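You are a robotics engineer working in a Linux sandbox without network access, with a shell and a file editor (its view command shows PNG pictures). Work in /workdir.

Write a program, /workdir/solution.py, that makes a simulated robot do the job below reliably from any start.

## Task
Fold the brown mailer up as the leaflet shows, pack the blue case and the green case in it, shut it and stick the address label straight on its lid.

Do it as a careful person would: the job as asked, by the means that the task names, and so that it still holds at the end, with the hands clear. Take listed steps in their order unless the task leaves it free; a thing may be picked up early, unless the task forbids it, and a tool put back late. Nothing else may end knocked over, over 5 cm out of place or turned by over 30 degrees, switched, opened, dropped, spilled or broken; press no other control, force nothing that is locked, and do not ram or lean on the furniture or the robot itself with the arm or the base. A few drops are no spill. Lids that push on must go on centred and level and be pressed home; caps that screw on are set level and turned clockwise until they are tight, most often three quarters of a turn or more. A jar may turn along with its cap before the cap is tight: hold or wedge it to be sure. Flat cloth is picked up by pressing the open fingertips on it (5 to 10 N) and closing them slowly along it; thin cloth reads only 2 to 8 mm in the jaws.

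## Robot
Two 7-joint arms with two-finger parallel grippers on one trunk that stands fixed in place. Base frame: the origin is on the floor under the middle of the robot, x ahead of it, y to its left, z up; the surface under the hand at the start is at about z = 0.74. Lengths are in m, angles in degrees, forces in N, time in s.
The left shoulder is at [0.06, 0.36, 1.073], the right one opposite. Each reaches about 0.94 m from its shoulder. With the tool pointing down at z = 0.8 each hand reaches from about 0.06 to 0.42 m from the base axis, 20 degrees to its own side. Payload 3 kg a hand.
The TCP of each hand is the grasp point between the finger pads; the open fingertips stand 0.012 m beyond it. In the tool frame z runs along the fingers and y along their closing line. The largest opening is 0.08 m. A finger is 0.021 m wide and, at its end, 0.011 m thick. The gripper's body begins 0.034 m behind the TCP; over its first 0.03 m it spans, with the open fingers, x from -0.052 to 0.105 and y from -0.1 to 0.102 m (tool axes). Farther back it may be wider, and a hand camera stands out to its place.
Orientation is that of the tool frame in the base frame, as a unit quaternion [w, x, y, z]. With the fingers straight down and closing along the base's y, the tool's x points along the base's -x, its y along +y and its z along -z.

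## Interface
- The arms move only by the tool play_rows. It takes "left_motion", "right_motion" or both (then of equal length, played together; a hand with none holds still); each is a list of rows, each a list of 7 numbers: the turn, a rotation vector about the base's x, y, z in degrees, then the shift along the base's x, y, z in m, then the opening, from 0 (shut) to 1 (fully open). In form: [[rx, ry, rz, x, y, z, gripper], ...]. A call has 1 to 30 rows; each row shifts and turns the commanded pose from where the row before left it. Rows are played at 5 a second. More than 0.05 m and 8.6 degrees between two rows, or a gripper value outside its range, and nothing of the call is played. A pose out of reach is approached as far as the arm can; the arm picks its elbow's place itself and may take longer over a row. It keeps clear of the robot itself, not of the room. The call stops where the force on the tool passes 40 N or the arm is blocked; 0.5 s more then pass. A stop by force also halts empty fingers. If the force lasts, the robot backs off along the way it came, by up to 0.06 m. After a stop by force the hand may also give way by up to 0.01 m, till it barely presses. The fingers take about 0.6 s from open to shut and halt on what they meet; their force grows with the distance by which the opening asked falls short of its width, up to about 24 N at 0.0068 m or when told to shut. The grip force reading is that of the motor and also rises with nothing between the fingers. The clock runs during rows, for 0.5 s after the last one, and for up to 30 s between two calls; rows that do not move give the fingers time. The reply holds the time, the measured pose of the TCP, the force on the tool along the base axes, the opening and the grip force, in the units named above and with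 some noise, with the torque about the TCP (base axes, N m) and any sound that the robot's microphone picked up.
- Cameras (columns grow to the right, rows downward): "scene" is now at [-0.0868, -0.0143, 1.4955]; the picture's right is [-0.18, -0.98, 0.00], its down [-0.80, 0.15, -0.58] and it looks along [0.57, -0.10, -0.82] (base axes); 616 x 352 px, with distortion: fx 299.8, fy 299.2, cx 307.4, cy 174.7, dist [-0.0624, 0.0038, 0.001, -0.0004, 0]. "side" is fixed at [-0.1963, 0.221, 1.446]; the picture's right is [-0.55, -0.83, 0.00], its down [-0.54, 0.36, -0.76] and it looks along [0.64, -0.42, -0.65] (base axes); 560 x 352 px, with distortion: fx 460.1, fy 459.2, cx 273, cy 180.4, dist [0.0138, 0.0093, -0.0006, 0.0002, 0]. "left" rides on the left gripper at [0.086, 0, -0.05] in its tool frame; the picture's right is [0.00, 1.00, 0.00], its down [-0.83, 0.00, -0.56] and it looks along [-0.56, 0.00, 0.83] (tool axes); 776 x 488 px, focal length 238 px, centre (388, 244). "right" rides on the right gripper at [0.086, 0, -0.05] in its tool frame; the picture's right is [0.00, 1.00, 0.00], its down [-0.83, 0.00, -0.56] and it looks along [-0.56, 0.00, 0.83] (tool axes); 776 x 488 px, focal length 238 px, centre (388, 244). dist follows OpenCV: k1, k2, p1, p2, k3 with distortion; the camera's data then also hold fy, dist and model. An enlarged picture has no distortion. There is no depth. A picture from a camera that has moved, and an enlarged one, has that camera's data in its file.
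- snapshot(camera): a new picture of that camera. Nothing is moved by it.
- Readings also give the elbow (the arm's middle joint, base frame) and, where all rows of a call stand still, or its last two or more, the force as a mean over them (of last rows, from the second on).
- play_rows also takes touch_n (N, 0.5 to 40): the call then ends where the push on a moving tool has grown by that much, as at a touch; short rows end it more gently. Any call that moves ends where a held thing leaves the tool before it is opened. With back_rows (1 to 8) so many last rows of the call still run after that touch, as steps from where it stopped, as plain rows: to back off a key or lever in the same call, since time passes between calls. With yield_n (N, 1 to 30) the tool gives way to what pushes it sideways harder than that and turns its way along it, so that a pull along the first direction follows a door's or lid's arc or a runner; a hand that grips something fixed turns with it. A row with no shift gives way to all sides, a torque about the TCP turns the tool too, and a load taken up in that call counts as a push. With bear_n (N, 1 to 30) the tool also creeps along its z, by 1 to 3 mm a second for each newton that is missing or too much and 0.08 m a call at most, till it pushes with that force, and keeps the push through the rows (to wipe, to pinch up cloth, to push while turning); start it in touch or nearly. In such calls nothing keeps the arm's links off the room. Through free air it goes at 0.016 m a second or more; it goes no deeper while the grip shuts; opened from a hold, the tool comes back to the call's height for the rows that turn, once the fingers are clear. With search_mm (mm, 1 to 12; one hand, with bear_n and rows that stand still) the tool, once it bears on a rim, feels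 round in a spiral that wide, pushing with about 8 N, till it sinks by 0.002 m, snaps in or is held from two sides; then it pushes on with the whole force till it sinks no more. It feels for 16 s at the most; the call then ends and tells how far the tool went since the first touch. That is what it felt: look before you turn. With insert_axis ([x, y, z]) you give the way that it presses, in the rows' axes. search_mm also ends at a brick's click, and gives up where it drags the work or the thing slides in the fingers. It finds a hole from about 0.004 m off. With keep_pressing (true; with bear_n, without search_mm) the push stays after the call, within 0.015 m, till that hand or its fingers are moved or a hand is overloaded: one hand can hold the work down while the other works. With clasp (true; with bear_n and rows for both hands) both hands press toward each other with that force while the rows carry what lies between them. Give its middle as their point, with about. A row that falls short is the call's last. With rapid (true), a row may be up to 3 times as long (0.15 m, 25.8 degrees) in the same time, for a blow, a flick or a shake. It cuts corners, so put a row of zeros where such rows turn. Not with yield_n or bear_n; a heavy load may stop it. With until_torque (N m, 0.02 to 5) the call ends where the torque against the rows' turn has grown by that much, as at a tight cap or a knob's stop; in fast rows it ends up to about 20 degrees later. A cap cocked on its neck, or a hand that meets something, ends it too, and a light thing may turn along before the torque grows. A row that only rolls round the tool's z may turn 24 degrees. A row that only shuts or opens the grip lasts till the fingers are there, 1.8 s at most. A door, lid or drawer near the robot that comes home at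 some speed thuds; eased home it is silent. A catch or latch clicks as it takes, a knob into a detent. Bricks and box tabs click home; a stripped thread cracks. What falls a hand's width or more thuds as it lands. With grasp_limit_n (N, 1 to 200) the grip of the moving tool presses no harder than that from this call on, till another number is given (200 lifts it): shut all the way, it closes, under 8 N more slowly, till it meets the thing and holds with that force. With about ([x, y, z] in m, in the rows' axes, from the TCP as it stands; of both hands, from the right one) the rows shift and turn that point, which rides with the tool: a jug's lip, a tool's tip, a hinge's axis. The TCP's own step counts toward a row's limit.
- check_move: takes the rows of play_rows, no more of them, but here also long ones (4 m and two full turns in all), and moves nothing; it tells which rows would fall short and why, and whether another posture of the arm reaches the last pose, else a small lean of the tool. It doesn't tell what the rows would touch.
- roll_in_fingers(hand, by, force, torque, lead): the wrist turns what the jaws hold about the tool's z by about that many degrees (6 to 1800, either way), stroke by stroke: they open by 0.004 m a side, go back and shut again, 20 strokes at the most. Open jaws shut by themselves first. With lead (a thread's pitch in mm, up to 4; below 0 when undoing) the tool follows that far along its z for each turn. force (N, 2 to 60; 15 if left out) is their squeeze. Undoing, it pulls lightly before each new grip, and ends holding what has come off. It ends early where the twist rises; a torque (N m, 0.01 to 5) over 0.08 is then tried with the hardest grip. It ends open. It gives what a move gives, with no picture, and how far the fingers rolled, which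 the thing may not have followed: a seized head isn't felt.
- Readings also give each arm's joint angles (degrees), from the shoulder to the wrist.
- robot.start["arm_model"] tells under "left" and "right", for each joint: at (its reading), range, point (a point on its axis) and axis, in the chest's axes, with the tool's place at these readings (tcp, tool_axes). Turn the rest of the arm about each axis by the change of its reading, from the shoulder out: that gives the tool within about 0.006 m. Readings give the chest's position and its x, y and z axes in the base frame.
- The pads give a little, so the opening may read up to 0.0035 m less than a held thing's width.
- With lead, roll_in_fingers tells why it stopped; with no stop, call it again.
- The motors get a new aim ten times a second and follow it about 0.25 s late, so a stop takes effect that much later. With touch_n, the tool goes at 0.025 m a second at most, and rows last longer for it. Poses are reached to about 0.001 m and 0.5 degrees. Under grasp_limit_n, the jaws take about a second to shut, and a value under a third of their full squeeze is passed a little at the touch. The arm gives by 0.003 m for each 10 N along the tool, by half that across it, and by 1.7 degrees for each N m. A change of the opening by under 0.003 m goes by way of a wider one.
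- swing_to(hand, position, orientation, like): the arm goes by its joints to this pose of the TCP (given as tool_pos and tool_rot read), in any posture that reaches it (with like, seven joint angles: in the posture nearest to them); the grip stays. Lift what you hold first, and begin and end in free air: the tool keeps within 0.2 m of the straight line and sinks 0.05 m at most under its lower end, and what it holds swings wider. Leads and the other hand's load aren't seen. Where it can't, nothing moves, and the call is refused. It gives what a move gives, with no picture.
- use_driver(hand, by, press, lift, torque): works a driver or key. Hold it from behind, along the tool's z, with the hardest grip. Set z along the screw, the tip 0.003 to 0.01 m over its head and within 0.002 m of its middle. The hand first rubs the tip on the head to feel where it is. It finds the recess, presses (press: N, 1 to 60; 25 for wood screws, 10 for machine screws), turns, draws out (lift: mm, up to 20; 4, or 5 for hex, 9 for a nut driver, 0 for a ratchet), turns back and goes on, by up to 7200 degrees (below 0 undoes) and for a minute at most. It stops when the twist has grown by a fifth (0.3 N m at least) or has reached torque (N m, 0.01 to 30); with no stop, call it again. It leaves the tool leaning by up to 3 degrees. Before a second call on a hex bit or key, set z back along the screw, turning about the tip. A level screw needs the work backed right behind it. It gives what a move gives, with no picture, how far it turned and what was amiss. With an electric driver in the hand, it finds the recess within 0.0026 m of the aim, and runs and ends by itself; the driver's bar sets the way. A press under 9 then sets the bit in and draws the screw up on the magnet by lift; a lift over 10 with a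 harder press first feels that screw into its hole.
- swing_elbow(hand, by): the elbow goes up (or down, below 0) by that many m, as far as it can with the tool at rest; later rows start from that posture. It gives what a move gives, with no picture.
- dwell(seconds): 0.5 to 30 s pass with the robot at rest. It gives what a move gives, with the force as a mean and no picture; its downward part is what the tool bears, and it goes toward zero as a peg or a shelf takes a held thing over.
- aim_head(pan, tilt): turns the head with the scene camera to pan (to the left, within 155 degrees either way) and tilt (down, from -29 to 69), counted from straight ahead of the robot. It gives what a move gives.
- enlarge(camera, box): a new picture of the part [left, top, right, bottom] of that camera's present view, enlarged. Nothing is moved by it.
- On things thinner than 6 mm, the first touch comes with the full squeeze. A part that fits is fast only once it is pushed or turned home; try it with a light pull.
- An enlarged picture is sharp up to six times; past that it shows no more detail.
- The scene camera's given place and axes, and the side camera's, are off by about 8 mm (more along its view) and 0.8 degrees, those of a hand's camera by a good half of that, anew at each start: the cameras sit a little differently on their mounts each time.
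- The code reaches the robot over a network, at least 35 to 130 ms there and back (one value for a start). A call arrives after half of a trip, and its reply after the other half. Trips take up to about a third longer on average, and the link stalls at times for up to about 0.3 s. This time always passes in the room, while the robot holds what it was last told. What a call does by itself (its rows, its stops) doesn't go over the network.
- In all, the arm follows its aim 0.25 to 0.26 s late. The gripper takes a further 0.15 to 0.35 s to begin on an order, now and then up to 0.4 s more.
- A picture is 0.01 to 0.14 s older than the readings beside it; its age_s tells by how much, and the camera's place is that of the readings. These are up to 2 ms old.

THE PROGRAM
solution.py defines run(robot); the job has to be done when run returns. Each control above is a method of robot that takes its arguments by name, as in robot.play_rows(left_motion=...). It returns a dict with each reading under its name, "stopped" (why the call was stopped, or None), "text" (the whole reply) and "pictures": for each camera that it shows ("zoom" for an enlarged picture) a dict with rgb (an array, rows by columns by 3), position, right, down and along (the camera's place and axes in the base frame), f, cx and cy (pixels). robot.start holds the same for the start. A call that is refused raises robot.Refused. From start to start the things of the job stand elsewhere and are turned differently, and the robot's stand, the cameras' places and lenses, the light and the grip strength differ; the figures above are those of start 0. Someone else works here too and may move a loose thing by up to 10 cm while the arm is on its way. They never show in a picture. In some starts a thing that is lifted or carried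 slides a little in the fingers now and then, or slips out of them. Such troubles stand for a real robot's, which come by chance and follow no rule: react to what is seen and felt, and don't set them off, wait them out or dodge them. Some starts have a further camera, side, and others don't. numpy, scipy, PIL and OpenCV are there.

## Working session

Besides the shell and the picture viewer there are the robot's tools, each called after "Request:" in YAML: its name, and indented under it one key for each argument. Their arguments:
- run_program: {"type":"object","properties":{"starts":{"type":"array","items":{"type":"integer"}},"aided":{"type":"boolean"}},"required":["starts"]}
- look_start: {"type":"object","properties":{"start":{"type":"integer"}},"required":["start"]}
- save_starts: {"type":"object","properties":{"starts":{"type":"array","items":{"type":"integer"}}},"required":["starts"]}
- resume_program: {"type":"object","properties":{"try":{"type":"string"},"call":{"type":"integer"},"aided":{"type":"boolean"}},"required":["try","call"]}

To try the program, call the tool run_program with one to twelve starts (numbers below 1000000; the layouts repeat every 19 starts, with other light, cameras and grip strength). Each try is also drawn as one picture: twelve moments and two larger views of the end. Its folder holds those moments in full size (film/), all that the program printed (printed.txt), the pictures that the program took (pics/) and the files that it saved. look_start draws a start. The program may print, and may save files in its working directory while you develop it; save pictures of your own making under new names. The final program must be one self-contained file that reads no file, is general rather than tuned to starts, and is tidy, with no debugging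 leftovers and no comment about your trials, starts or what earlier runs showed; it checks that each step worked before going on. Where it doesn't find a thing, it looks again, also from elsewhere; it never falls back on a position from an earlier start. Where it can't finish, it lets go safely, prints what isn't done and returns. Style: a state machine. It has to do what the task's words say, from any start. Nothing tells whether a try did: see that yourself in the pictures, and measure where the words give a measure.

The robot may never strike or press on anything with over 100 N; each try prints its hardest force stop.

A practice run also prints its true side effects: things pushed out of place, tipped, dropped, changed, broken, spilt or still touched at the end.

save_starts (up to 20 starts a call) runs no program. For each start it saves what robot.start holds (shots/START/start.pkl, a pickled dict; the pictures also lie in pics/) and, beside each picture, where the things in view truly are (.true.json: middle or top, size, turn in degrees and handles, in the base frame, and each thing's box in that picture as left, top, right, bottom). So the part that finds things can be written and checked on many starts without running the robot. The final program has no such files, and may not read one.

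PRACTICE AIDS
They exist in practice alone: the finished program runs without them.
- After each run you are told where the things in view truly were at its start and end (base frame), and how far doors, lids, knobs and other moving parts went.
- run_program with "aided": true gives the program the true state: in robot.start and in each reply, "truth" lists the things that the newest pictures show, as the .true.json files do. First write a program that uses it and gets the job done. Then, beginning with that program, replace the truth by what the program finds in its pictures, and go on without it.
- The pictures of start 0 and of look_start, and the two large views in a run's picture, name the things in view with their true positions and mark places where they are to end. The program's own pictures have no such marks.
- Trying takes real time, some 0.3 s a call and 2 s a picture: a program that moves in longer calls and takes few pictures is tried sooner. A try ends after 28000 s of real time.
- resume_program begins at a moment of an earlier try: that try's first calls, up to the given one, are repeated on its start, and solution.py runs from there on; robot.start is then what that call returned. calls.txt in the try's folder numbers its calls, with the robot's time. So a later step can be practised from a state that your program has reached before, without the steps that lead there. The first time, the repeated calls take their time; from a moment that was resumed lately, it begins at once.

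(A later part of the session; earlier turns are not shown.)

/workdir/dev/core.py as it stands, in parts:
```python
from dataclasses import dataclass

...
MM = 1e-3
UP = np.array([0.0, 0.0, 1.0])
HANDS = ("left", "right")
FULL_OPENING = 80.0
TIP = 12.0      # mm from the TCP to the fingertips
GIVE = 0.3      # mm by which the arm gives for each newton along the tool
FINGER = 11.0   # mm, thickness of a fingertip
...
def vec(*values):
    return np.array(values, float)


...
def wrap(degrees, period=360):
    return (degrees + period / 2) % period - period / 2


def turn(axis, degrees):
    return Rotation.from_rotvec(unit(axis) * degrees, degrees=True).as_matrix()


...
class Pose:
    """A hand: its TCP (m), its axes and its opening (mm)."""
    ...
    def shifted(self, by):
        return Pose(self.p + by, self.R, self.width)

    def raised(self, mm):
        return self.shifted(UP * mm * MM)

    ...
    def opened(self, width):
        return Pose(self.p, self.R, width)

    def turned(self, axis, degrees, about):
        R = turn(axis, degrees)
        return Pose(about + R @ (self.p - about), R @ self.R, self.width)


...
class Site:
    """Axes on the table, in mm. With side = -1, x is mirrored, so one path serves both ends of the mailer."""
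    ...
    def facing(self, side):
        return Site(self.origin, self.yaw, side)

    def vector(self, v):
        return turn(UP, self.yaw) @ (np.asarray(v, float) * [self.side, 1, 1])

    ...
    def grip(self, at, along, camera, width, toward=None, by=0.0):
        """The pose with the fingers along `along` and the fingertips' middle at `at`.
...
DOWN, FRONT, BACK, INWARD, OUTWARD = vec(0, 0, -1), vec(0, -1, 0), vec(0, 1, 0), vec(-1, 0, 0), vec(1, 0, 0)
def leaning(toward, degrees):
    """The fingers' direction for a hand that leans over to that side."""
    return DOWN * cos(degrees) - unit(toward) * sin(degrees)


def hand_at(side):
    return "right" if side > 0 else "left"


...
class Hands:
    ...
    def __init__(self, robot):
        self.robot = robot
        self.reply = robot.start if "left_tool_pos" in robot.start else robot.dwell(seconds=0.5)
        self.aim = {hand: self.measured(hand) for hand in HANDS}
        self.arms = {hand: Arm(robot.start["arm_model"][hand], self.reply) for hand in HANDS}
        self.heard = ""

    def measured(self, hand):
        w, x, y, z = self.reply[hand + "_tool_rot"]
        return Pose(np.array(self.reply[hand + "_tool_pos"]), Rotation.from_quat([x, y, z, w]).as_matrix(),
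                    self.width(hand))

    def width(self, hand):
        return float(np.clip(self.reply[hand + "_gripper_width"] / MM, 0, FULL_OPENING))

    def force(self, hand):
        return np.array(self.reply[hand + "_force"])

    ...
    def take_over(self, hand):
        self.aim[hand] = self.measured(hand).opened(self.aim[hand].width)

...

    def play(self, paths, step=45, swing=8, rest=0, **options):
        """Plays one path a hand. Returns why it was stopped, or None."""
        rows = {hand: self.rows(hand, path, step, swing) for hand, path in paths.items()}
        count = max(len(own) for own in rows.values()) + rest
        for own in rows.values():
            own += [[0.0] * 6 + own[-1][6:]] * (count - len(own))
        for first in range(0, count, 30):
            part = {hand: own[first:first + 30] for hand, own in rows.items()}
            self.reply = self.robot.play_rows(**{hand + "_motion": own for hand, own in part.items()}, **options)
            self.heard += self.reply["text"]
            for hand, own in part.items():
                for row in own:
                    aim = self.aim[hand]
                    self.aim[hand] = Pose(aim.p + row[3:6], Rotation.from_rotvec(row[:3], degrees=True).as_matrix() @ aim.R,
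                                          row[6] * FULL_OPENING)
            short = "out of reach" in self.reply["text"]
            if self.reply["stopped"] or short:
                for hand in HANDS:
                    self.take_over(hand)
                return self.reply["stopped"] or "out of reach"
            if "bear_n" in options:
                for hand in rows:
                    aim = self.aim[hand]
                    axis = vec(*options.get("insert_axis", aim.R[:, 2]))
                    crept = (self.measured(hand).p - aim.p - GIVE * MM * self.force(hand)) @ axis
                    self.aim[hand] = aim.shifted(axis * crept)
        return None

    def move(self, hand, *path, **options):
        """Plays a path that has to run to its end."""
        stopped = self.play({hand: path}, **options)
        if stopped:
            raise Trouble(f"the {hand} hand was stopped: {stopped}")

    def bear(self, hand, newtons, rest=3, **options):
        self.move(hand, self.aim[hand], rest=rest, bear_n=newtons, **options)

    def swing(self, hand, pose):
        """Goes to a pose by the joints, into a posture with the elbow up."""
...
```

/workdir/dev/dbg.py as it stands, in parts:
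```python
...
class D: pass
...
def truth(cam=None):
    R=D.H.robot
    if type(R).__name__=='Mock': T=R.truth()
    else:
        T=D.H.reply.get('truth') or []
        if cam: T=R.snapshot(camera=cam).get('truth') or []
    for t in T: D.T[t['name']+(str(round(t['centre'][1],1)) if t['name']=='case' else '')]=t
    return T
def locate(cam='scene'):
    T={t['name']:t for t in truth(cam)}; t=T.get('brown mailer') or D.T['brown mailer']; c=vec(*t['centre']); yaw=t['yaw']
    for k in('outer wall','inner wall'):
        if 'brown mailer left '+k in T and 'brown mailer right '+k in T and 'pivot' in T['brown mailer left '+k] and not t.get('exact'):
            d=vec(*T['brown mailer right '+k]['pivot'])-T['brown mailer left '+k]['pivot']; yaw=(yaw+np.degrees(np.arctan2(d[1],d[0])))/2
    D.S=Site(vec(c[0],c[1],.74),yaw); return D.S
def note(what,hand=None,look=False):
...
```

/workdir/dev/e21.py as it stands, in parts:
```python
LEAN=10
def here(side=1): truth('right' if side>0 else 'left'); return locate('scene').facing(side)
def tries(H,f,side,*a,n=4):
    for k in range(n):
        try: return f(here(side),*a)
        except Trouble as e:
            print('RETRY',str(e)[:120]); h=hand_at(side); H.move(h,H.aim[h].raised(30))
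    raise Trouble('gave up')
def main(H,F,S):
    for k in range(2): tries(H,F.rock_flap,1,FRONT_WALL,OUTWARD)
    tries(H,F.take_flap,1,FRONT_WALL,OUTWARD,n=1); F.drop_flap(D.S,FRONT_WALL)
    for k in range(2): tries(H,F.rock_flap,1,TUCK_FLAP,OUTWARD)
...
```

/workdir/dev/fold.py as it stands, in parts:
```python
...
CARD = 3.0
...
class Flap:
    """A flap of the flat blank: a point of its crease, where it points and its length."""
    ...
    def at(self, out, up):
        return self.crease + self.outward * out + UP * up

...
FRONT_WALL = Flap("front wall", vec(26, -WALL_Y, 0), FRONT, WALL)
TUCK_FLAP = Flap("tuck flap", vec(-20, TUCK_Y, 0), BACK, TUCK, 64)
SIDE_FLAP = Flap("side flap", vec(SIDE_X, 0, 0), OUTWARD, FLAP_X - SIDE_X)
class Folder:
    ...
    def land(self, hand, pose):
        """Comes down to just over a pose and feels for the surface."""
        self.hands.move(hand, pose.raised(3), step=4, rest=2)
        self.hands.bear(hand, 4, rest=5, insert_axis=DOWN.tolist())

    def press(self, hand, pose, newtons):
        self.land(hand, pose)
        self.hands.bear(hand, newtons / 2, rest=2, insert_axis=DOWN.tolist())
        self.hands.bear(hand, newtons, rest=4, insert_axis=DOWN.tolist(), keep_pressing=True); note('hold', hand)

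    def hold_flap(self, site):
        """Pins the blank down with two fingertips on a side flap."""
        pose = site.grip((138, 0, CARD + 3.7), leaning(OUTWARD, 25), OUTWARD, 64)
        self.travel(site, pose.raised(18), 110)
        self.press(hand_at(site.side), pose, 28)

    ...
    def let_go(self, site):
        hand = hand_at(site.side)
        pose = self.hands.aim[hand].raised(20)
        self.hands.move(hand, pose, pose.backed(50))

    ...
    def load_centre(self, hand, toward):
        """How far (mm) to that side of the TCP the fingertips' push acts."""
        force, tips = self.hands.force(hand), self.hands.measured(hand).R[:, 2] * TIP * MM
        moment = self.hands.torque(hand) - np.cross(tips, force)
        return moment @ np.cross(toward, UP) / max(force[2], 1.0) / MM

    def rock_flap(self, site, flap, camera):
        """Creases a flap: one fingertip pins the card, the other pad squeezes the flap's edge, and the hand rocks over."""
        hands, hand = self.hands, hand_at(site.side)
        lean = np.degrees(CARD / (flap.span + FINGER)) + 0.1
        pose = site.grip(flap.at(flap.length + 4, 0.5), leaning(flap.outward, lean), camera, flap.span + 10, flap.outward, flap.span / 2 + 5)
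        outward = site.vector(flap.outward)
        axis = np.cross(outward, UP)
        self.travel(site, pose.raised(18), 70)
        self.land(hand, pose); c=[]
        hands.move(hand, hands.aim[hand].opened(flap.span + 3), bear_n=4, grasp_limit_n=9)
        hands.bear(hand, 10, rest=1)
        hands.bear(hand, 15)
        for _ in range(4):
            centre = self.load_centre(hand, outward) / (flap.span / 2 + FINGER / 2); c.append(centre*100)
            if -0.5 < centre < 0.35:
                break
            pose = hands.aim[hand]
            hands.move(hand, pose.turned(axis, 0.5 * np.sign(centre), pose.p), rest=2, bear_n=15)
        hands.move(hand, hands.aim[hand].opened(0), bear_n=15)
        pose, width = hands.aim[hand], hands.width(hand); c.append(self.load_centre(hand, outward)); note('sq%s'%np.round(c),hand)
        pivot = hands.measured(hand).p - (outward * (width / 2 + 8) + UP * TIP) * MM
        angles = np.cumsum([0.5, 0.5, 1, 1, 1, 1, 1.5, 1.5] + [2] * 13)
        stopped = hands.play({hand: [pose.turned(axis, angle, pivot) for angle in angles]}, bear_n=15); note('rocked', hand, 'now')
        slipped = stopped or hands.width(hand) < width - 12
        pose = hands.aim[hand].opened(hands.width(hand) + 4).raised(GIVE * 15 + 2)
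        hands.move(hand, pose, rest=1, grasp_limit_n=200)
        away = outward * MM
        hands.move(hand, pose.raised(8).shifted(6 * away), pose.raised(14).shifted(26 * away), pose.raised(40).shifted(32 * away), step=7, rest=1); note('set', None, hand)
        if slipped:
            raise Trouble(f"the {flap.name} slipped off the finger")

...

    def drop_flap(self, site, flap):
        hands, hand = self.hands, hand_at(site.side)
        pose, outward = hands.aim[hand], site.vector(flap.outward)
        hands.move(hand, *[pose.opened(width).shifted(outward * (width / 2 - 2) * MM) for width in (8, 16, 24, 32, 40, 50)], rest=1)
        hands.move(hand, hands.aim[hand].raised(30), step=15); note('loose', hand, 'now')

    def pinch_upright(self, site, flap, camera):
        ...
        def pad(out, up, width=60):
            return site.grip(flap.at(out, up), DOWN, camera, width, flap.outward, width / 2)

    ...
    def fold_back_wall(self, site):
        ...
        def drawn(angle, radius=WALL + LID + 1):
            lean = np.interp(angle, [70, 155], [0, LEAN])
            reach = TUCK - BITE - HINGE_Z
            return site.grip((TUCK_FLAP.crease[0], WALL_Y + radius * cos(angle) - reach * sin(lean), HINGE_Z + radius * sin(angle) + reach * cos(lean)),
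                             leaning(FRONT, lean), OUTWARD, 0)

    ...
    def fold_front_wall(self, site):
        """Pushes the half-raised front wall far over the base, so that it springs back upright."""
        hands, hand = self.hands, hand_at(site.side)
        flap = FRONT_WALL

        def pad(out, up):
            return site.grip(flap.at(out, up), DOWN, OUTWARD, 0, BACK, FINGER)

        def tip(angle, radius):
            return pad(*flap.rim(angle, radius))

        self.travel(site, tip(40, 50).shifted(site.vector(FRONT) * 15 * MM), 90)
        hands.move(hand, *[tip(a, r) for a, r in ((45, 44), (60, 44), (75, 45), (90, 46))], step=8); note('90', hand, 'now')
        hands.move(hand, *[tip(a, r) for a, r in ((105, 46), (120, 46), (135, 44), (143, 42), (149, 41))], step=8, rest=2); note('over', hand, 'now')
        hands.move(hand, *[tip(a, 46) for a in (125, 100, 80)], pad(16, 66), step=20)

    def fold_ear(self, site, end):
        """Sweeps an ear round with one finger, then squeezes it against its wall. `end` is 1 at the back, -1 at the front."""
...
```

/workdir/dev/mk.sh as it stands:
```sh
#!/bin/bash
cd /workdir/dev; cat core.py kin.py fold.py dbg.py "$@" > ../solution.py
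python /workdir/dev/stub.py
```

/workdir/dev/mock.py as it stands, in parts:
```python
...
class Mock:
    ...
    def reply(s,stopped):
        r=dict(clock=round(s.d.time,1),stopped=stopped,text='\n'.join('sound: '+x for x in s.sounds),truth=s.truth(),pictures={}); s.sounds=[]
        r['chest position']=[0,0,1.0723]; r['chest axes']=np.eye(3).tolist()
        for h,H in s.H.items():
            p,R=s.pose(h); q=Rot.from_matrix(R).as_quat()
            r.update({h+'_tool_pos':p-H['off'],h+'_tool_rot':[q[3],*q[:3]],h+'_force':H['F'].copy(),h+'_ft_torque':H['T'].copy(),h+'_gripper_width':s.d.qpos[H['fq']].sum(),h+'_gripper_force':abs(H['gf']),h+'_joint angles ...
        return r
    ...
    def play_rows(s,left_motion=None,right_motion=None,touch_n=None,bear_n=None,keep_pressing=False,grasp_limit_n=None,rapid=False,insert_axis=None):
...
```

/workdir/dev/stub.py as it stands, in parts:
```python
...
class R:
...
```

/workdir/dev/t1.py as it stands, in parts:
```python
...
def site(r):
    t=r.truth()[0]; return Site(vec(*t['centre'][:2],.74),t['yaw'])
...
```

View /workdir/runs/038_start8/film.png

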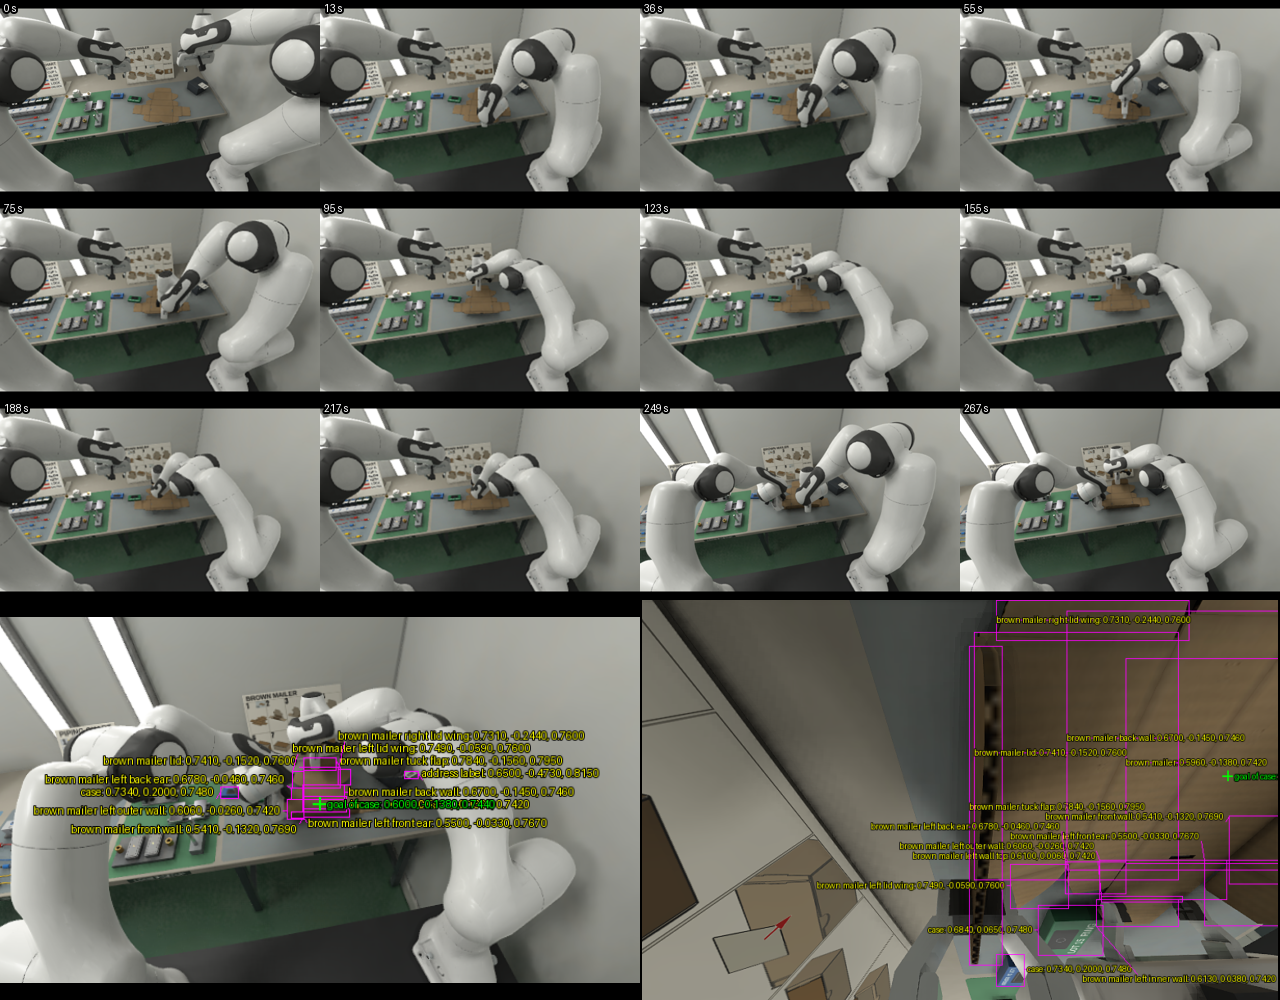

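```bash
cd /workdir/dev; python - <<'E'
s=open('core.py').read()
a=s.index('    def play(self'); b=s.index('    def move(self')
s=s[:a]+'''    def play(self, hand, path, step=45, swing=8, rest=0, **options):
        """Plays a path. Returns why it was stopped, or None. Card that shifts in the fingers does not end it."""
        rows = self.rows(hand, path, step, swing)
        rows += [[0.0] * 6 + rows[-1][6:]] * rest
        poses = [self.aim[hand]]
        for row in rows:
            last = poses[-1]
            poses.append(Pose(last.p + row[3:6], Rotation.from_rotvec(row[:3], degrees=True).as_matrix() @ last.R, row[6] * FULL_OPENING))
        for first in range(0, len(rows), 30):
            self.reply = self.robot.play_rows(**{hand + "_motion": rows[first:first + 30]}, **options)
            self.heard += self.reply["text"]
            stopped, end = self.reply["stopped"], min(first + 30, len(rows))
            self.aim[hand] = Pose(self.aim[hand].p + poses[end].p - poses[first].p, poses[end].R, poses[end].width)
            if stopped or "out of reach" in self.reply["text"]:
                for each in HANDS:
                    self.take_over(each)
                row = re.search(r"in row (\\d+)", stopped or "")
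                if row and "left the tool" in stopped and self.patience > 0:
                    self.patience -= 1; print('LEFT TOOL row',first+int(row[1]),'of',len(rows),'w',self.width(hand))
                    return self.play(hand, poses[first + int(row[1]):], **options)
                return stopped or "out of reach"
            if "bear_n" in options:
                aim = self.aim[hand]
                axis = vec(*options.get("insert_axis", aim.R[:, 2]))
                crept = (self.measured(hand).p - aim.p - GIVE * MM * self.force(hand)) @ axis
                self.aim[hand] = aim.shifted(axis * crept)
        self.patience = 4
        return None

'''+s[b:]
s=s.replace('self.play({hand: path}, **options)','self.play(hand, path, **options)').replace('self.heard = ""','self.heard = ""\n        self.patience = 4').replace('from dataclasses','import re\nfrom dataclasses')
open('core.py','w').write(s)
s=open('fold.py').read()
s=s.replace('hands.play({hand: [pose.turned(axis, angle, pivot) for angle in angles]}, bear_n=15)','hands.play(hand, [pose.turned(axis, angle, pivot) for angle in angles], bear_n=17)')
s=s.replace('''        hands.bear(hand, 15)
''','''        hands.bear(hand, 17)
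''').replace('rest=2, bear_n=15)','rest=2, bear_n=17)').replace('grasp_limit_n=9','grasp_limit_n=11').replace('GIVE * 15','GIVE * 17')
s=s.replace('''hands.move(hand, hands.aim[hand].opened(0), bear_n=15)''','''hands.move(hand, hands.aim[hand].opened(0), hands.aim[hand].opened(0).shifted(-outward * 4 * MM), step=1.5, bear_n=17)''')
s=s.replace('[2] * 13)','[2] * 12)').replace('width - 12','width - 16')
# worker leans away from the holder
s=s.replace('TUCK_FLAP = Flap("tuck flap", vec(-20,','TUCK_FLAP = Flap("tuck flap", vec(10,')
s=s.replace('return site.grip(flap.at(out, up), DOWN, camera, width, flap.outward, width / 2)','return site.grip(flap.at(out, up + 1.5), leaning(OUTWARD, 10), camera, width, flap.outward, width / 2)')
s=s.replace('leaning(FRONT, lean), OUTWARD, 0)','turn(OUTWARD, lean) @ leaning(OUTWARD, 10), OUTWARD, 0)')
s=s.replace('return site.grip(flap.at(out, up), DOWN, OUTWARD, 0, BACK, FINGER)','return site.grip(flap.at(out, up), leaning(OUTWARD, 10), OUTWARD, 0, BACK, FINGER)')
s=s.replace('''note('over', hand, 'now')
        hands.move(hand, *[tip(a, 46)''','''note('over', hand, 'now')
        hands.bear(hand, 15, insert_axis=DOWN.tolist()); note('15N', hand, 'now'); hands.bear(hand, 26, rest=5, insert_axis=DOWN.tolist()); note('26N', hand, 'now')
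        hands.move(hand, *[tip(a, 46)''')
s=s.replace('press(hand_at(site.side), pose, 28)','press(hand_at(site.side), pose, 24)')
s=s.replace('''    def drop_flap''','''    def carry(self, site, goal):
        """Turns and shifts the blank that the hand holds by a flap."""
        hand = hand_at(site.side)
        pose, by = self.hands.aim[hand], wrap(goal.yaw - site.yaw)
        self.hands.move(hand, *[pose.turned(UP, by * part, site.origin).shifted((goal.origin - site.origin) * part) for part in np.linspace(0.1, 1, 10)], step=15, swing=6, rest=1)

    def drop_flap''')
open('fold.py','w').write(s)
s=open('dbg.py').read()
s+='''def here(side=1): truth('right' if side>0 else 'left'); return locate('scene').facing(side)
def tries(H,f,side,*a,n=4):
    for k in range(n):
        try: return f(here(side),*a)
        except Trouble as e:
            print('RETRY',str(e)[:260]); h=hand_at(side)
            if k==n-1: raise
            H.move(h,H.aim[h].opened(max(H.aim[h].width,H.width(h)+6))); H.move(h,H.aim[h].raised(30))
LEAN=10
'''
open('dbg.py','w').write(s)
E
cat > e22.py <<'E'
def main(H,F,S):
    for k in range(2): tries(H,F.rock_flap,1,FRONT_WALL,OUTWARD)
    tries(H,F.take_flap,1,FRONT_WALL,OUTWARD,n=1); F.carry(D.S,Site(vec(.44,-.11,.74),-90)); F.drop_flap(D.S,FRONT_WALL)
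    for k in range(2): tries(H,F.rock_flap,1,TUCK_FLAP,OUTWARD,n=5)
    H.move('right',H.aim['right'].raised(80).shifted(vec(-.1,-.1,0)))
    F.hold_flap(here(-1))
    tries(H,F.fold_front_wall,1,n=1); note('FRONT','right',True)
    tries(H,F.fold_back_wall,1,n=2); note('BACK','right',True)
    F.fold_ear(here(),-1); note('EAR','right',True)
    F.fold_ear(here(),1); note('EAR','right',True)
    F.let_go(S.facing(-1)); F.hold_flap(here(1))
    F.fold_ear(here(-1),-1); note('EAR','left',True)
    F.fold_ear(here(-1),1); note('EAR','left',True)
E
./mk.sh e22.py
```

```text
stub ok 26 ["TROUBLE the front wall is not between the fingers ['']"]
```

Request:
run_program:
  starts: [8]
  aided: true

```text
start 8: the program ran to its end; ended at 81 s after 55 calls; force stops 4, the hardest at 40 N; side effects: order box is still touched; picture: runs/039_start8/film.png
truly, at the start (base frame, m): brown mailer middle [0.528, -0.121, 0.741], turned -104.0 degrees; case middle [0.734, 0.2, 0.748], turned 80.0 degrees; brown mailer inside top [0.532, -0.122, 0.743], turned -104.0 degrees; case middle [0.669, 0.064, 0.748], turned -111.0 degrees; address label middle [0.65, -0.473, 0.815], turned -63.0 degrees; brown mailer left inner wall middle [0.571, 0.051, 0.741], turned to -0.0 degrees (shut 90.0, open 0.0); guide pin middle [0.54, 0.315, 0.792], turned -90.0 degrees; brown mailer left wall top middle [0.563, 0.02, 0.741], turned to -0.0 degrees (shut 90.0, open 0.0); small black plate middle [0.655, 0.325, 0.76], turned -90.0 degrees; guide pin middle [0.49, 0.315, 0.792], turned -90.0 degrees; brown mailer left outer wall middle [0.555, -0.011, 0.741], turned to -0.0 degrees (shut 90.0, open 0.0); brown mailer left back ear middle [0.623, -0.042, 0.741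], turned to 0.0 degrees (shut 90.0, open 0.0); pin block middle [0.515, 0.315, 0.752], turned -90.0 degrees; brown mailer right inner wall middle [0.486, -0.292, 0.741], turned to -0.0 degrees (shut 90.0, open 0.0); brown mailer right wall top middle [0.494, -0.261, 0.741], turned to -0.0 degrees (shut 90.0, open 0.0); brown mailer right back ear middle [0.575, -0.235, 0.741], turned to 0.0 degrees (shut 90.0, open 0.0)
truly, at the end (base frame, m): brown mailer middle [0.552, -0.12, 0.742], turned -102.0 degrees; case middle [0.734, 0.2, 0.748], turned 80.0 degrees; brown mailer inside top [0.556, -0.121, 0.743], turned -102.0 degrees; case middle [0.669, 0.065, 0.748], turned -111.0 degrees; address label middle [0.65, -0.473, 0.815], turned -63.0 degrees; brown mailer front wall middle [0.48, -0.104, 0.742], turned to 0.3 degrees (shut 90.0, open 0.0); brown mailer right front ear middle [0.459, -0.202, 0.742], turned to 0.1 degrees (shut 90.0, open 0.0); brown mailer right outer wall middle [0.528, -0.23, 0.742], turned to 0.1 degrees (shut 90.0, open 0.0); brown mailer left front ear middle [0.502, -0.008, 0.742], turned to 0.3 degrees (shut 90.0, open 0.0); brown mailer right wall top middle [0.521, -0.262, 0.742], turned to -0.0 degrees (shut 90.0, open 0.0); brown mailer back wall middle [0.625, -0.137, 0.742], turned to -0.0 degrees (shut 90.0, open 0.0); brown mailer left outer wall middle [0.576, -0.011, 0.742], turned to 0.1 degrees (shut 90.0, open 0.0); brown mailer right back ear middle [0.602, -0.233, 0.742], turned to 0.0 degrees (shut 90.0, open 0.0); brown mailer right inner wall middle [0.514, -0.293, 0.742], turned to -0.0 degrees (shut 90.0, open 0.0); brown mailer left wall top middle [0.583, 0.021, 0.742], turned to -0.0 degrees (shut 90.0,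 open 0.0); brown mailer left back ear middle [0.645, -0.039, 0.742], turned to 0.3 degrees (shut 90.0, open 0.0)
truly, parts that move: brown mailer left inner wall turns from 90 (shut) to 0 (open) degrees: -0 at the start, -0 to -0 on the way, -0 at the end; brown mailer left wall top turns from 90 (shut) to 0 (open) degrees: -0 at the start, -0 to -0 on the way, 0 at the end; brown mailer left outer wall turns from 90 (shut) to 0 (open) degrees: -0 at the start, -0 to -0 on the way, 0 at the end; brown mailer left back ear turns from 90 (shut) to 0 (open) degrees: 0 at the start, 0 to 0 on the way, 0 at the end; brown mailer right inner wall turns from 90 (shut) to 0 (open) degrees: -0 at the start, -0 to -0 on the way, 0 at the end; brown mailer right wall top turns from 90 (shut) to 0 (open) degrees: -0 at the start, -0 to -0 on the way, 0 at the end; brown mailer right back ear turns from 90 (shut) to 0 (open) degrees: 0 at the start, 0 to 0 on the way, 0 at the end; brown mailer front wall turns from 90 (shut) to 0 (open) degrees: 0 at the start, 0 to 0 on the way, 0 at the end
travel   t=2 r p[ 26.4 -68.9  81.3] e[ 0.4 -0.8 -0.7] F[-0.2 -0.4  0. ] T[ 0.2 -1.  -3. ] w80.0 q[ 28  14   2 146  -7  18 -40] elbow[ 20. -28. 136.] 
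RETRY the right hand was stopped: stopped in row 4 (right hand): the force on the tool passed its limit at 40 N (the readings are from after the stop); the commanded pose is now the measured one
travel   t=25 r p[ 25.9 -67.1  82.1] e[-0.1  0.9  0.1] F[0.4 0.5 0.5] T[0. 0. 0.] w80.0 q[ 28  15   1 145  -5  19 -42] elbow[ 20. -28. 136.] 
RETRY the right hand was stopped: stopped in row 1 (right hand): the force on the tool passed its limit at 40 N (the readings are from after the stop); the commanded pose is now the measured one
travel   t=43 r p[ 25.5 -67.9  82.3] e[-0.5  0.2  0.3] F[-0.6  0.8 -0.3] T[ 3.7  1.9 -1. ] w79.7 q[ 26  15   3 144  -6  19 -42] elbow[ 20. -29. 136.] 
RETRY the right hand was stopped: stopped in row 4 (right hand): the force on the tool passed its limit at 40 N (the readings are from after the stop); the commanded pose is now the measured one
travel   t=64 r p[ 26.1 -68.4  82. ] e[ 0.1 -0.3  0. ] F[-0.4 -0.7  0.2] T[1.3 3.4 2. ] w79.8 q[ 25  16   3 143  -7  19 -42] elbow[ 21. -29. 136.] 
RETRY the right hand was stopped: stopped in row 4 (right hand): the force on the tool passed its limit at 40 N (the readings are from after the stop); the commanded pose is now the measured one
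TROUBLE the right hand was stopped: stopped in row 4 (right hand): the force on the tool passed its limit at 40 N (the readings are from after the stop); the commanded pose is now the measured one ["right joints allow a turn about the tool's z of: [210.0, -210.0]", 'stops so far: 4, the hardest at 40 N', 'stopped in row 4 (right hand): the force on the tool passed its limit at 40 N (the readings are from after the stop); the commanded pose is now the measured one']
trouble  t=81 l p[-277.    26.   264.2] e[0. 0. 0.] F[-0.6 -0.   0.2] T[ 3.6 -2.3  3. ] w79.9 
trouble  t=81 r p[ 24.  -65.7  12.1] e[0. 0. 0.] F[ 0.9 -0.5  0.5] T[-2.8 -5.8  1. ] w74.2  |  @[-2.  5.  2.] 1 0
```

```bash
cd /workdir; cat > dev/pr.sh <<'E'
#!/bin/bash
d=$(ls -d /workdir/runs/${1:-*}* | tail -1); grep -v '^travel' $d/printed.txt | cut -c1-${2:-215}
E
chmod +x dev/pr.sh; dev/pr.sh | head -32
```

```text
RETRY the right hand was stopped: stopped in row 4 (right hand): the force on the tool passed its limit at 40 N (the readings are from after the stop); the commanded pose is now the measured one
RETRY the right hand was stopped: stopped in row 1 (right hand): the force on the tool passed its limit at 40 N (the readings are from after the stop); the commanded pose is now the measured one
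RETRY the right hand was stopped: stopped in row 4 (right hand): the force on the tool passed its limit at 40 N (the readings are from after the stop); the commanded pose is now the measured one
RETRY the right hand was stopped: stopped in row 4 (right hand): the force on the tool passed its limit at 40 N (the readings are from after the stop); the commanded pose is now the measured one
TROUBLE the right hand was stopped: stopped in row 4 (right hand): the force on the tool passed its limit at 40 N (the readings are from after the stop); the commanded pose is now the measured one ["right joints all
trouble  t=81 l p[-277.    26.   264.2] e[0. 0. 0.] F[-0.6 -0.   0.2] T[ 3.6 -2.3  3. ] w79.9 
trouble  t=81 r p[ 24.  -65.7  12.1] e[0. 0. 0.] F[ 0.9 -0.5  0.5] T[-2.8 -5.8  1. ] w74.2  |  @[-2.  5.  2.] 1 0
```

```bash
cd /workdir/dev; cat > e23.py <<'E'
def rock(F,site,flap,camera,S,N,pre,shift):
    hands,hand=F.hands,hand_at(site.side)
    lean = np.degrees(CARD / (flap.span + FINGER)) + 0.1
    pose = site.grip(flap.at(flap.length + 4, 0.5), leaning(flap.outward, lean), camera, flap.span + 10, flap.outward, flap.span / 2 + 5)
    outward = site.vector(flap.outward); axis = np.cross(outward, UP)
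    hands.move(hand,hands.aim[hand].opened(pose.width)); hands.swing(hand,pose.raised(70)); hands.move(hand,pose.raised(18))
    F.land(hand, pose); c=[]
    def rel():
        T={t['name']:t for t in truth(hand)}; t=T.get('brown mailer tuck flap'); m=hands.measured(hand); w=hands.width(hand)
        y=m.R[:,1]*np.sign(m.R[:,1]@outward); tip=m.p+y*w/2*MM+m.R[:,2]*TIP*MM
        return 'a%.0f gap%.1f z%.1f w%.1f H%.1f c%.1f|'%(t['now'],(tip-t['centre'])@outward/MM-25.4,(tip[2]-.74)/MM,w,hands.force(hand)@outward,F.load_centre(hand,outward)/(w/2+5.5))
    o=rel()
    if not pre: hands.move(hand, hands.aim[hand].opened(flap.span + 3), bear_n=4, grasp_limit_n=S)
    hands.bear(hand, 10, rest=1); hands.bear(hand, N)
    for _ in range(4):
        centre = F.load_centre(hand, outward) / (hands.width(hand) / 2 + FINGER / 2)
        if -0.5 < centre < 0.35: break
        pose = hands.aim[hand]; hands.move(hand, pose.turned(axis, 0.5 * np.sign(centre), pose.p), rest=2, bear_n=N)
    def piv(): return hands.measured(hand).p - (outward * (hands.width(hand) / 2 + 8) + UP * TIP) * MM
    if pre: hands.move(hand,hands.aim[hand].turned(axis,pre*(1+centre),piv()),rest=1,bear_n=N)
    hands.move(hand, hands.aim[hand].opened(0), bear_n=N, grasp_limit_n=S); o+=rel()
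    if shift:
        if not pre: hands.move(hand,hands.aim[hand].turned(axis,.7*(1+centre),piv()),rest=1,bear_n=N)
        hands.move(hand,hands.aim[hand].shifted(-outward*shift*MM),step=1,rest=1,bear_n=N); o+=rel()
    pose,pivot=hands.aim[hand],piv()
    st=hands.play(hand,[pose.turned(axis,a,pivot) for a in np.cumsum([.5,.5,1,1,1,1,1.5,1.5,2,2])],bear_n=N); o+=rel()
    print(S,N,pre,shift,o,(st or '')[:60])
    hands.move(hand,hands.aim[hand].opened(hands.width(hand)+6).raised(GIVE*N+2),rest=1,grasp_limit_n=200); hands.move(hand,hands.aim[hand].raised(25))
def main(H,F,S):
    for k in range(4):
        for v in ((9,15,0,0),(9,15,0,4),(9,15,.8,0),(11,17,.8,3)):
            try: rock(F,here(),TUCK_FLAP,OUTWARD,*v)
            except Trouble as e: print(v,'STOP',str(e)[28:100]); H.move('right',H.aim['right'].raised(25),grasp_limit_n=200)
E
./mk.sh e23.py 2>&1 | tail -1
```

```text
KeyError: 'centre'
```

Request:
run_program:
  starts: [8]
  aided: true

```text
start 8: the program ran to its end; ended at 400 s after 303 calls; force stops 1, the hardest at 40 N; side effects: none; picture: runs/040_start8/film.png
truly, at the start (base frame, m): brown mailer middle [0.528, -0.121, 0.741], turned -104.0 degrees; case middle [0.734, 0.2, 0.748], turned 80.0 degrees; brown mailer inside top [0.532, -0.122, 0.743], turned -104.0 degrees; case middle [0.669, 0.064, 0.748], turned -111.0 degrees; address label middle [0.65, -0.473, 0.815], turned -63.0 degrees; brown mailer left inner wall middle [0.571, 0.051, 0.741], turned to -0.0 degrees (shut 90.0, open 0.0); guide pin middle [0.54, 0.315, 0.792], turned -90.0 degrees; brown mailer left wall top middle [0.563, 0.02, 0.741], turned to -0.0 degrees (shut 90.0, open 0.0); small black plate middle [0.655, 0.325,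 0.76], turned -90.0 degrees; guide pin middle [0.49, 0.315, 0.792], turned -90.0 degrees; brown mailer left outer wall middle [0.555, -0.011, 0.741], turned to -0.0 degrees (shut 90.0, open 0.0); brown mailer left back ear middle [0.623, -0.042, 0.741], turned to 0.0 degrees (shut 90.0, open 0.0); pin block middle [0.515, 0.315, 0.752], turned -90.0 degrees; brown mailer right inner wall middle [0.486, -0.292, 0.741], turned to -0.0 degrees (shut 90.0, open 0.0); brown mailer right wall top middle [0.494, -0.261, 0.741], turned to -0.0 degrees (shut 90.0, open 0.0); brown mailer right back ear middle [0.575, -0.235, 0.741], turned to 0.0 degrees (shut 90.0, open 0.0)
truly, at the end (base frame, m): brown mailer middle [0.444, -0.093, 0.742], turned -106.0 degrees; case middle [0.734, 0.2, 0.748], turned 80.0 degrees; brown mailer inside top [0.448, -0.094, 0.743], turned -106.0 degrees; case middle [0.669, 0.064, 0.748], turned -111.0 degrees; address label middle [0.65, -0.473, 0.815], turned -63.0 degrees; brown mailer tuck flap middle [0.652, -0.154, 0.746], turned to 9.1 degrees (shut 90.0, open 0.0); brown mailer lid middle [0.586, -0.134, 0.742], turned to 0.0 degrees (shut 90.0, open 0.0); brown mailer right lid wing middle [0.559, -0.223, 0.742], turned to 1.3 degrees (shut 90.0, open 0.0); brown mailer left lid wing middle [0.612, -0.045, 0.742], turned to 1.2 degrees (shut 90.0, open 0.0); brown mailer back wall middle [0.516, -0.114, 0.742], turned to -0.1 degrees (shut 90.0, open 0.0); brown mailer right back ear middle [0.486, -0.209, 0.742], turned to 0.5 degrees (shut 90.0, open 0.0); brown mailer left back ear middle [0.542, -0.018, 0.742], turned to 0.5 degrees (shut 90.0, open 0.0); brown mailer right outer wall middle [0.413, -0.201, 0.742], turned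 to -0.0 degrees (shut 90.0, open 0.0); brown mailer left outer wall middle [0.476, 0.015, 0.742], turned to 0.0 degrees (shut 90.0, open 0.0); brown mailer right wall top middle [0.404, -0.232, 0.741], turned to 0.0 degrees (shut 90.0, open 0.0); brown mailer left wall top middle [0.485, 0.046, 0.742], turned to 0.0 degrees (shut 90.0, open 0.0)
truly, parts that move: brown mailer left inner wall turns from 90 (shut) to 0 (open) degrees: -0 at the start, -0 to -0 on the way, -0 at the end; brown mailer left wall top turns from 90 (shut) to 0 (open) degrees: -0 at the start, -0 to -0 on the way, -0 at the end; brown mailer left outer wall turns from 90 (shut) to 0 (open) degrees: -0 at the start, -0 to -0 on the way, 0 at the end; brown mailer left back ear turns from 90 (shut) to 0 (open) degrees: 0 at the start, 0 to 0 on the way, 0 at the end; brown mailer right inner wall turns from 90 (shut) to 0 (open) degrees: -0 at the start, -0 to -0 on the way, -0 at the end; brown mailer right wall top turns from 90 (shut) to 0 (open) degrees: -0 at the start, -0 to -0 on the way, -0 at the end; brown mailer right back ear turns from 90 (shut) to 0 (open) degrees: 0 at the start, 0 to 0 on the way, 0 at the end; brown mailer tuck flap turns from 90 (shut) to 0 (open) degrees: -0 at the start, -0 to -0 on the way, 0 at the end
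9 15 0 0 a0 gap2.5 z0.8 w73.8 H-2.6 c1.0|a0 gap-0.5 z0.8 w61.2 H1.3 c-0.6|a14 gap0.7 z14.6 w60.1 H0.1 c-1.3| 
9 15 0 4 a1 gap3.3 z0.2 w73.0 H-1.7 c0.6|a0 gap-0.1 z1.0 w62.7 H-0.2 c-0.1|a1 gap0.0 z0.9 w62.5 H4.8 c-0.9|a15 gap0.6 z14.1 w61.9 H2.6 c-1.3| 
9 15 0.8 0 a0 gap4.2 z0.3 w73.3 H-2.1 c0.9|a1 gap0.6 z1.5 w69.0 H-0.7 c-0.9|a1 gap-18.1 z12.6 w50.5 H-4.1 c-1.3| 
11 17 0.8 3 a1 gap4.7 z0.5 w73.8 H-3.2 c1.0|a0 gap0.9 z0.6 w69.2 H-2.4 c-0.8|a1 gap0.8 z1.0 w69.1 H5.4 c-0.9|a16 gap-2.3 z15.3 w68.3 H2.3 c-1.3| 
9 15 0 0 a2 gap5.0 z0.9 w73.8 H-3.0 c1.1|a2 gap1.4 z-0.1 w60.4 H2.8 c-0.4|a15 gap0.5 z13.2 w59.6 H2.0 c-1.3| 
9 15 0 4 a2 gap4.5 z-0.0 w73.6 H-0.4 c1.1|a2 gap0.6 z0.2 w55.5 H2.7 c-0.6|a3 gap0.3 z0.2 w55.3 H5.8 c-0.8|a16 gap0.4 z11.7 w54.9 H1.2 c-1.4| 
9 15 0.8 0 a2 gap4.3 z-1.1 w73.7 H-4.1 c0.9|a2 gap0.8 z1.1 w69.4 H-0.1 c-1.0|a18 gap-0.0 z15.7 w67.4 H-1.0 c-1.4| 
11 17 0.8 3 a4 gap3.8 z-0.4 w72.8 H-2.7 c0.8|a4 gap-0.1 z-0.3 w68.2 H-1.3 c-0.8|a5 gap-0.1 z-0.3 w68.2 H4.3 c-0.9|a21 gap1.4 z15.0 w67.2 H1.8 c-1.2| 
9 15 0 0 a5 gap4.4 z1.9 w73.7 H-3.6 c0.4|a5 gap0.1 z0.8 w62.1 H0.6 c-0.2|a19 gap-0.5 z12.7 w61.0 H1.9 c-1.3| 
9 15 0 4 a6 gap3.7 z1.0 w73.5 H-2.9 c0.8|a7 gap0.8 z0.5 w64.3 H-0.5 c-0.2|a7 gap-1.1 z0.8 w63.6 H4.6 c-0.8|a22 gap0.4 z13.9 w62.6 H2.3 c-1.2| 
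9 15 0.8 0 a6 gap3.1 z1.4 w73.2 H-2.6 c0.7|a7 gap-0.1 z1.3 w67.4 H1.5 c-0.9|a22 gap0.4 z15.6 w65.0 H-1.4 c-1.3| 
11 17 0.8 3 a8 gap4.8 z0.6 w73.9 H-2.5 c1.2|a8 gap1.4 z0.4 w68.9 H-2.1 c-0.7|a8 gap1.3 z0.7 w68.8 H5.5 c-0.9|a24 gap-0.5 z14.7 w67.3 H1.4 c-1.2| 
(11, 17, 0.8, 3) STOP stopped in row 2 (right hand): the force on the tool passed its limit at
9 15 0 0 a8 gap4.2 z0.8 w73.3 H-3.1 c1.2|a7 gap-0.0 z0.2 w64.4 H-0.5 c-0.5|a22 gap0.5 z13.2 w62.2 H0.6 c-1.3| 
9 15 0 4 a8 gap5.8 z-0.7 w73.9 H-1.2 c1.0|a8 gap0.6 z0.1 w63.4 H0.4 c-0.4|a9 gap0.2 z0.7 w63.3 H5.3 c-0.9|a24 gap-0.3 z13.3 w61.3 H2.6 c-1.4| 
9 15 0.8 0 a9 gap3.7 z0.9 w73.9 H-2.4 c1.2|a9 gap1.0 z1.2 w69.8 H-1.8 c-0.9|a25 gap0.1 z14.2 w67.1 H-2.3 c-1.4| 
11 17 0.8 3 a9 gap4.6 z-0.0 w73.0 H-3.9 c1.1|a9 gap0.3 z0.0 w68.2 H-2.5 c-0.7|a10 gap0.1 z0.3 w68.1 H5.8 c-1.0|a26 gap0.4 z14.7 w66.3 H1.9 c-1.2|
```

```bash
cd /workdir/dev; python - <<'E'
s=open('fold.py').read()
s=s.replace('bear_n=17','bear_n=15').replace('hands.bear(hand, 17)','hands.bear(hand, 15)').replace('grasp_limit_n=11','grasp_limit_n=9').replace('GIVE * 17','GIVE * 15')
a=s.index('        hands.move(hand, hands.aim[hand].opened(0), hands.aim[hand].opened(0).shifted'); b=s.index('        slipped = ')
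s=s[:a]+'''        hands.move(hand, hands.aim[hand].opened(0), bear_n=15)
        width = hands.width(hand)

        def rocked(angle):
            return hands.aim[hand].turned(axis, angle, hands.measured(hand).p - (outward * (width / 2 + 8) + UP * TIP) * MM)

        hands.move(hand, rocked(0.7 * (1 + centre)), rest=1, bear_n=15)
        hands.move(hand, hands.aim[hand].shifted(-outward * 3.5 * MM), step=1, rest=1, bear_n=15); note('sq%s'%np.round(c),hand)
        stopped = hands.play(hand, [rocked(angle) for angle in np.cumsum([0.5, 1, 1, 1, 1, 1.5, 1.5] + [2] * 12)], bear_n=15); note('rocked', hand)
'''+s[b:]
open('fold.py','w').write(s)
E
./mk.sh e22.py
```

```text
stub ok 30 ["TROUBLE the front wall is not between the fingers ['']"]
```

Request:
run_program:
  starts: [8]
  aided: true

```text
start 8: the program ran to its end; ended at 102 s after 67 calls; force stops 3, the hardest at 40 N; side effects: order box is still touched; picture: runs/041_start8/film.png
truly, at the start (base frame, m): brown mailer middle [0.528, -0.121, 0.741], turned -104.0 degrees; case middle [0.734, 0.2, 0.748], turned 80.0 degrees; brown mailer inside top [0.532, -0.122, 0.743], turned -104.0 degrees; case middle [0.669, 0.064, 0.748], turned -111.0 degrees; address label middle [0.65, -0.473, 0.815], turned -63.0 degrees; brown mailer left inner wall middle [0.571, 0.051, 0.741], turned to -0.0 degrees (shut 90.0, open 0.0); guide pin middle [0.54, 0.315, 0.792], turned -90.0 degrees; brown mailer left wall top middle [0.563, 0.02, 0.741], turned to -0.0 degrees (shut 90.0, open 0.0); small black plate middle [0.655, 0.325, 0.76], turned -90.0 degrees; guide pin middle [0.49, 0.315, 0.792], turned -90.0 degrees; brown mailer left outer wall middle [0.555, -0.011, 0.741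], turned to -0.0 degrees (shut 90.0, open 0.0); brown mailer left back ear middle [0.623, -0.042, 0.741], turned to 0.0 degrees (shut 90.0, open 0.0); pin block middle [0.515, 0.315, 0.752], turned -90.0 degrees; brown mailer right inner wall middle [0.486, -0.292, 0.741], turned to -0.0 degrees (shut 90.0, open 0.0); brown mailer right wall top middle [0.494, -0.261, 0.741], turned to -0.0 degrees (shut 90.0, open 0.0); brown mailer right back ear middle [0.575, -0.235, 0.741], turned to 0.0 degrees (shut 90.0, open 0.0)
truly, at the end (base frame, m): brown mailer middle [0.542, -0.121, 0.742], turned -104.0 degrees; case middle [0.734, 0.2, 0.748], turned 80.0 degrees; brown mailer inside top [0.546, -0.122, 0.743], turned -104.0 degrees; case middle [0.669, 0.064, 0.748], turned -111.0 degrees; address label middle [0.65, -0.473, 0.815], turned -63.0 degrees; brown mailer front wall middle [0.471, -0.103, 0.746], turned to 9.3 degrees (shut 90.0, open 0.0); brown mailer right front ear middle [0.448, -0.2, 0.746], turned to 0.1 degrees (shut 90.0, open 0.0); brown mailer right outer wall middle [0.515, -0.23, 0.742], turned to 0.2 degrees (shut 90.0, open 0.0); brown mailer left front ear middle [0.496, -0.007, 0.746], turned to 0.0 degrees (shut 90.0, open 0.0); brown mailer right wall top middle [0.507, -0.262, 0.742], turned to -0.1 degrees (shut 90.0, open 0.0); brown mailer back wall middle [0.615, -0.139, 0.742], turned to -0.0 degrees (shut 90.0, open 0.0); brown mailer left outer wall middle [0.569, -0.012, 0.742], turned to 0.1 degrees (shut 90.0, open 0.0); brown mailer right back ear middle [0.589, -0.235, 0.742], turned to 0.3 degrees (shut 90.0, open 0.0); brown mailer right inner wall middle [0.499, -0.292, 0.742], turned to -0.1 degrees (shut 90.0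, open 0.0); brown mailer left wall top middle [0.577, 0.019, 0.742], turned to -0.0 degrees (shut 90.0, open 0.0); brown mailer left back ear middle [0.637, -0.042, 0.742], turned to 0.2 degrees (shut 90.0, open 0.0)
truly, parts that move: brown mailer left inner wall turns from 90 (shut) to 0 (open) degrees: -0 at the start, -0 to -0 on the way, -0 at the end; brown mailer left wall top turns from 90 (shut) to 0 (open) degrees: -0 at the start, -0 to -0 on the way, -0 at the end; brown mailer left outer wall turns from 90 (shut) to 0 (open) degrees: -0 at the start, -0 to -0 on the way, 0 at the end; brown mailer left back ear turns from 90 (shut) to 0 (open) degrees: 0 at the start, 0 to 0 on the way, 0 at the end; brown mailer right inner wall turns from 90 (shut) to 0 (open) degrees: -0 at the start, -0 to -0 on the way, -0 at the end; brown mailer right wall top turns from 90 (shut) to 0 (open) degrees: -0 at the start, -0 to -0 on the way, -0 at the end; brown mailer right back ear turns from 90 (shut) to 0 (open) degrees: 0 at the start, 0 to 0 on the way, 0 at the end; brown mailer front wall turns from 90 (shut) to 0 (open) degrees: 0 at the start, 0 to 0 on the way, 0 at the end
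travel   t=2 r p[ 25.6 -68.8  82.3] e[-0.4 -0.7  0.3] F[-0.2 -0.5  0.1] T[ 1.2 -0.7 -3. ] w80.0 q[ 28  14   2 146  -7  19 -40] elbow[ 20. -29. 136.] 
sq[73. 24.] t=23 r p[ 24.8 -64.5  14.3] e[-1.2 -0.2  5. ] F[ 1.3 -5.2 16.5] T[50.7 -9.1 -6. ] w65.6 
rocked   t=27 r p[ 25.8 -50.4  30.1] e[-0.2  5.2  1.9] F[-0.4  3.7 14.6] T[46.8  2.4  3. ] w50.6 
set      t=32  | fw=9 @[-1.  1.  1.] -0 0
RETRY the front wall slipped off the finger
travel   t=37 r p[ 25.8 -68.4  80.3] e[-0.2 -0.3 -1.7] F[-0.7 -0.1  0.6] T[-0.7 -1.2 -2. ] w79.8 q[ 30  14   0 146  -5  18 -41] elbow[ 20. -28. 136.] 
RETRY the right hand was stopped: stopped in row 3 (right hand): the force on the tool passed its limit at 40 N (the readings are from after the stop); the commanded pose is now the measured one
travel   t=61 r p[ 25.4 -68.6  82.8] e[-0.6 -0.5  0.8] F[0.3 0.2 0.3] T[-0.7 -1.2  3. ] w78.6 q[ 28  15   2 145  -6  19 -40] elbow[ 21. -28. 136.] 
RETRY the right hand was stopped: stopped in row 3 (right hand): the force on the tool passed its limit at 40 N (the readings are from after the stop); the commanded pose is now the measured one
travel   t=85 r p[ 25.2 -68.3  82.1] e[-0.8 -0.2  0.1] F[-0.5  0.1 -0.2] T[ 1.2 -0.7  0. ] w80.0 q[ 26  15   3 145  -7  19 -40] elbow[ 20. -29. 136.] 
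RETRY the right hand was stopped: stopped in row 5 (right hand): the force on the tool passed its limit at 40 N (the readings are from after the stop); the commanded pose is now the measured one
TROUBLE the right hand was stopped: stopped in row 5 (right hand): the force on the tool passed its limit at 40 N (the readings are from after the stop); the commanded pose is now the measured one ["right joints allow a turn about the tool's z of: [210.0, -210.0]", 'stops so far: 3, the hardest at 40 N', 'stopped in row 5 (right hand): the force on the tool passed its limit at 40 N (the readings are from after the stop); the commanded pose is now the measured one']
trouble  t=102 l p[-279.5   29.8  264.3] e[0. 0. 0.] F[ 0.1 -0.6 -0.4] T[-3.9 -1.  -4. ] w79.9 
trouble  t=102 r p[ 24.9 -67.1  14.7] e[0. 0. 0.] F[-0.5 -0.8  0.7] T[-1.2  0.7 -1. ] w69.4  | fw=9 @[-1.  4.  2.] -0 0
```

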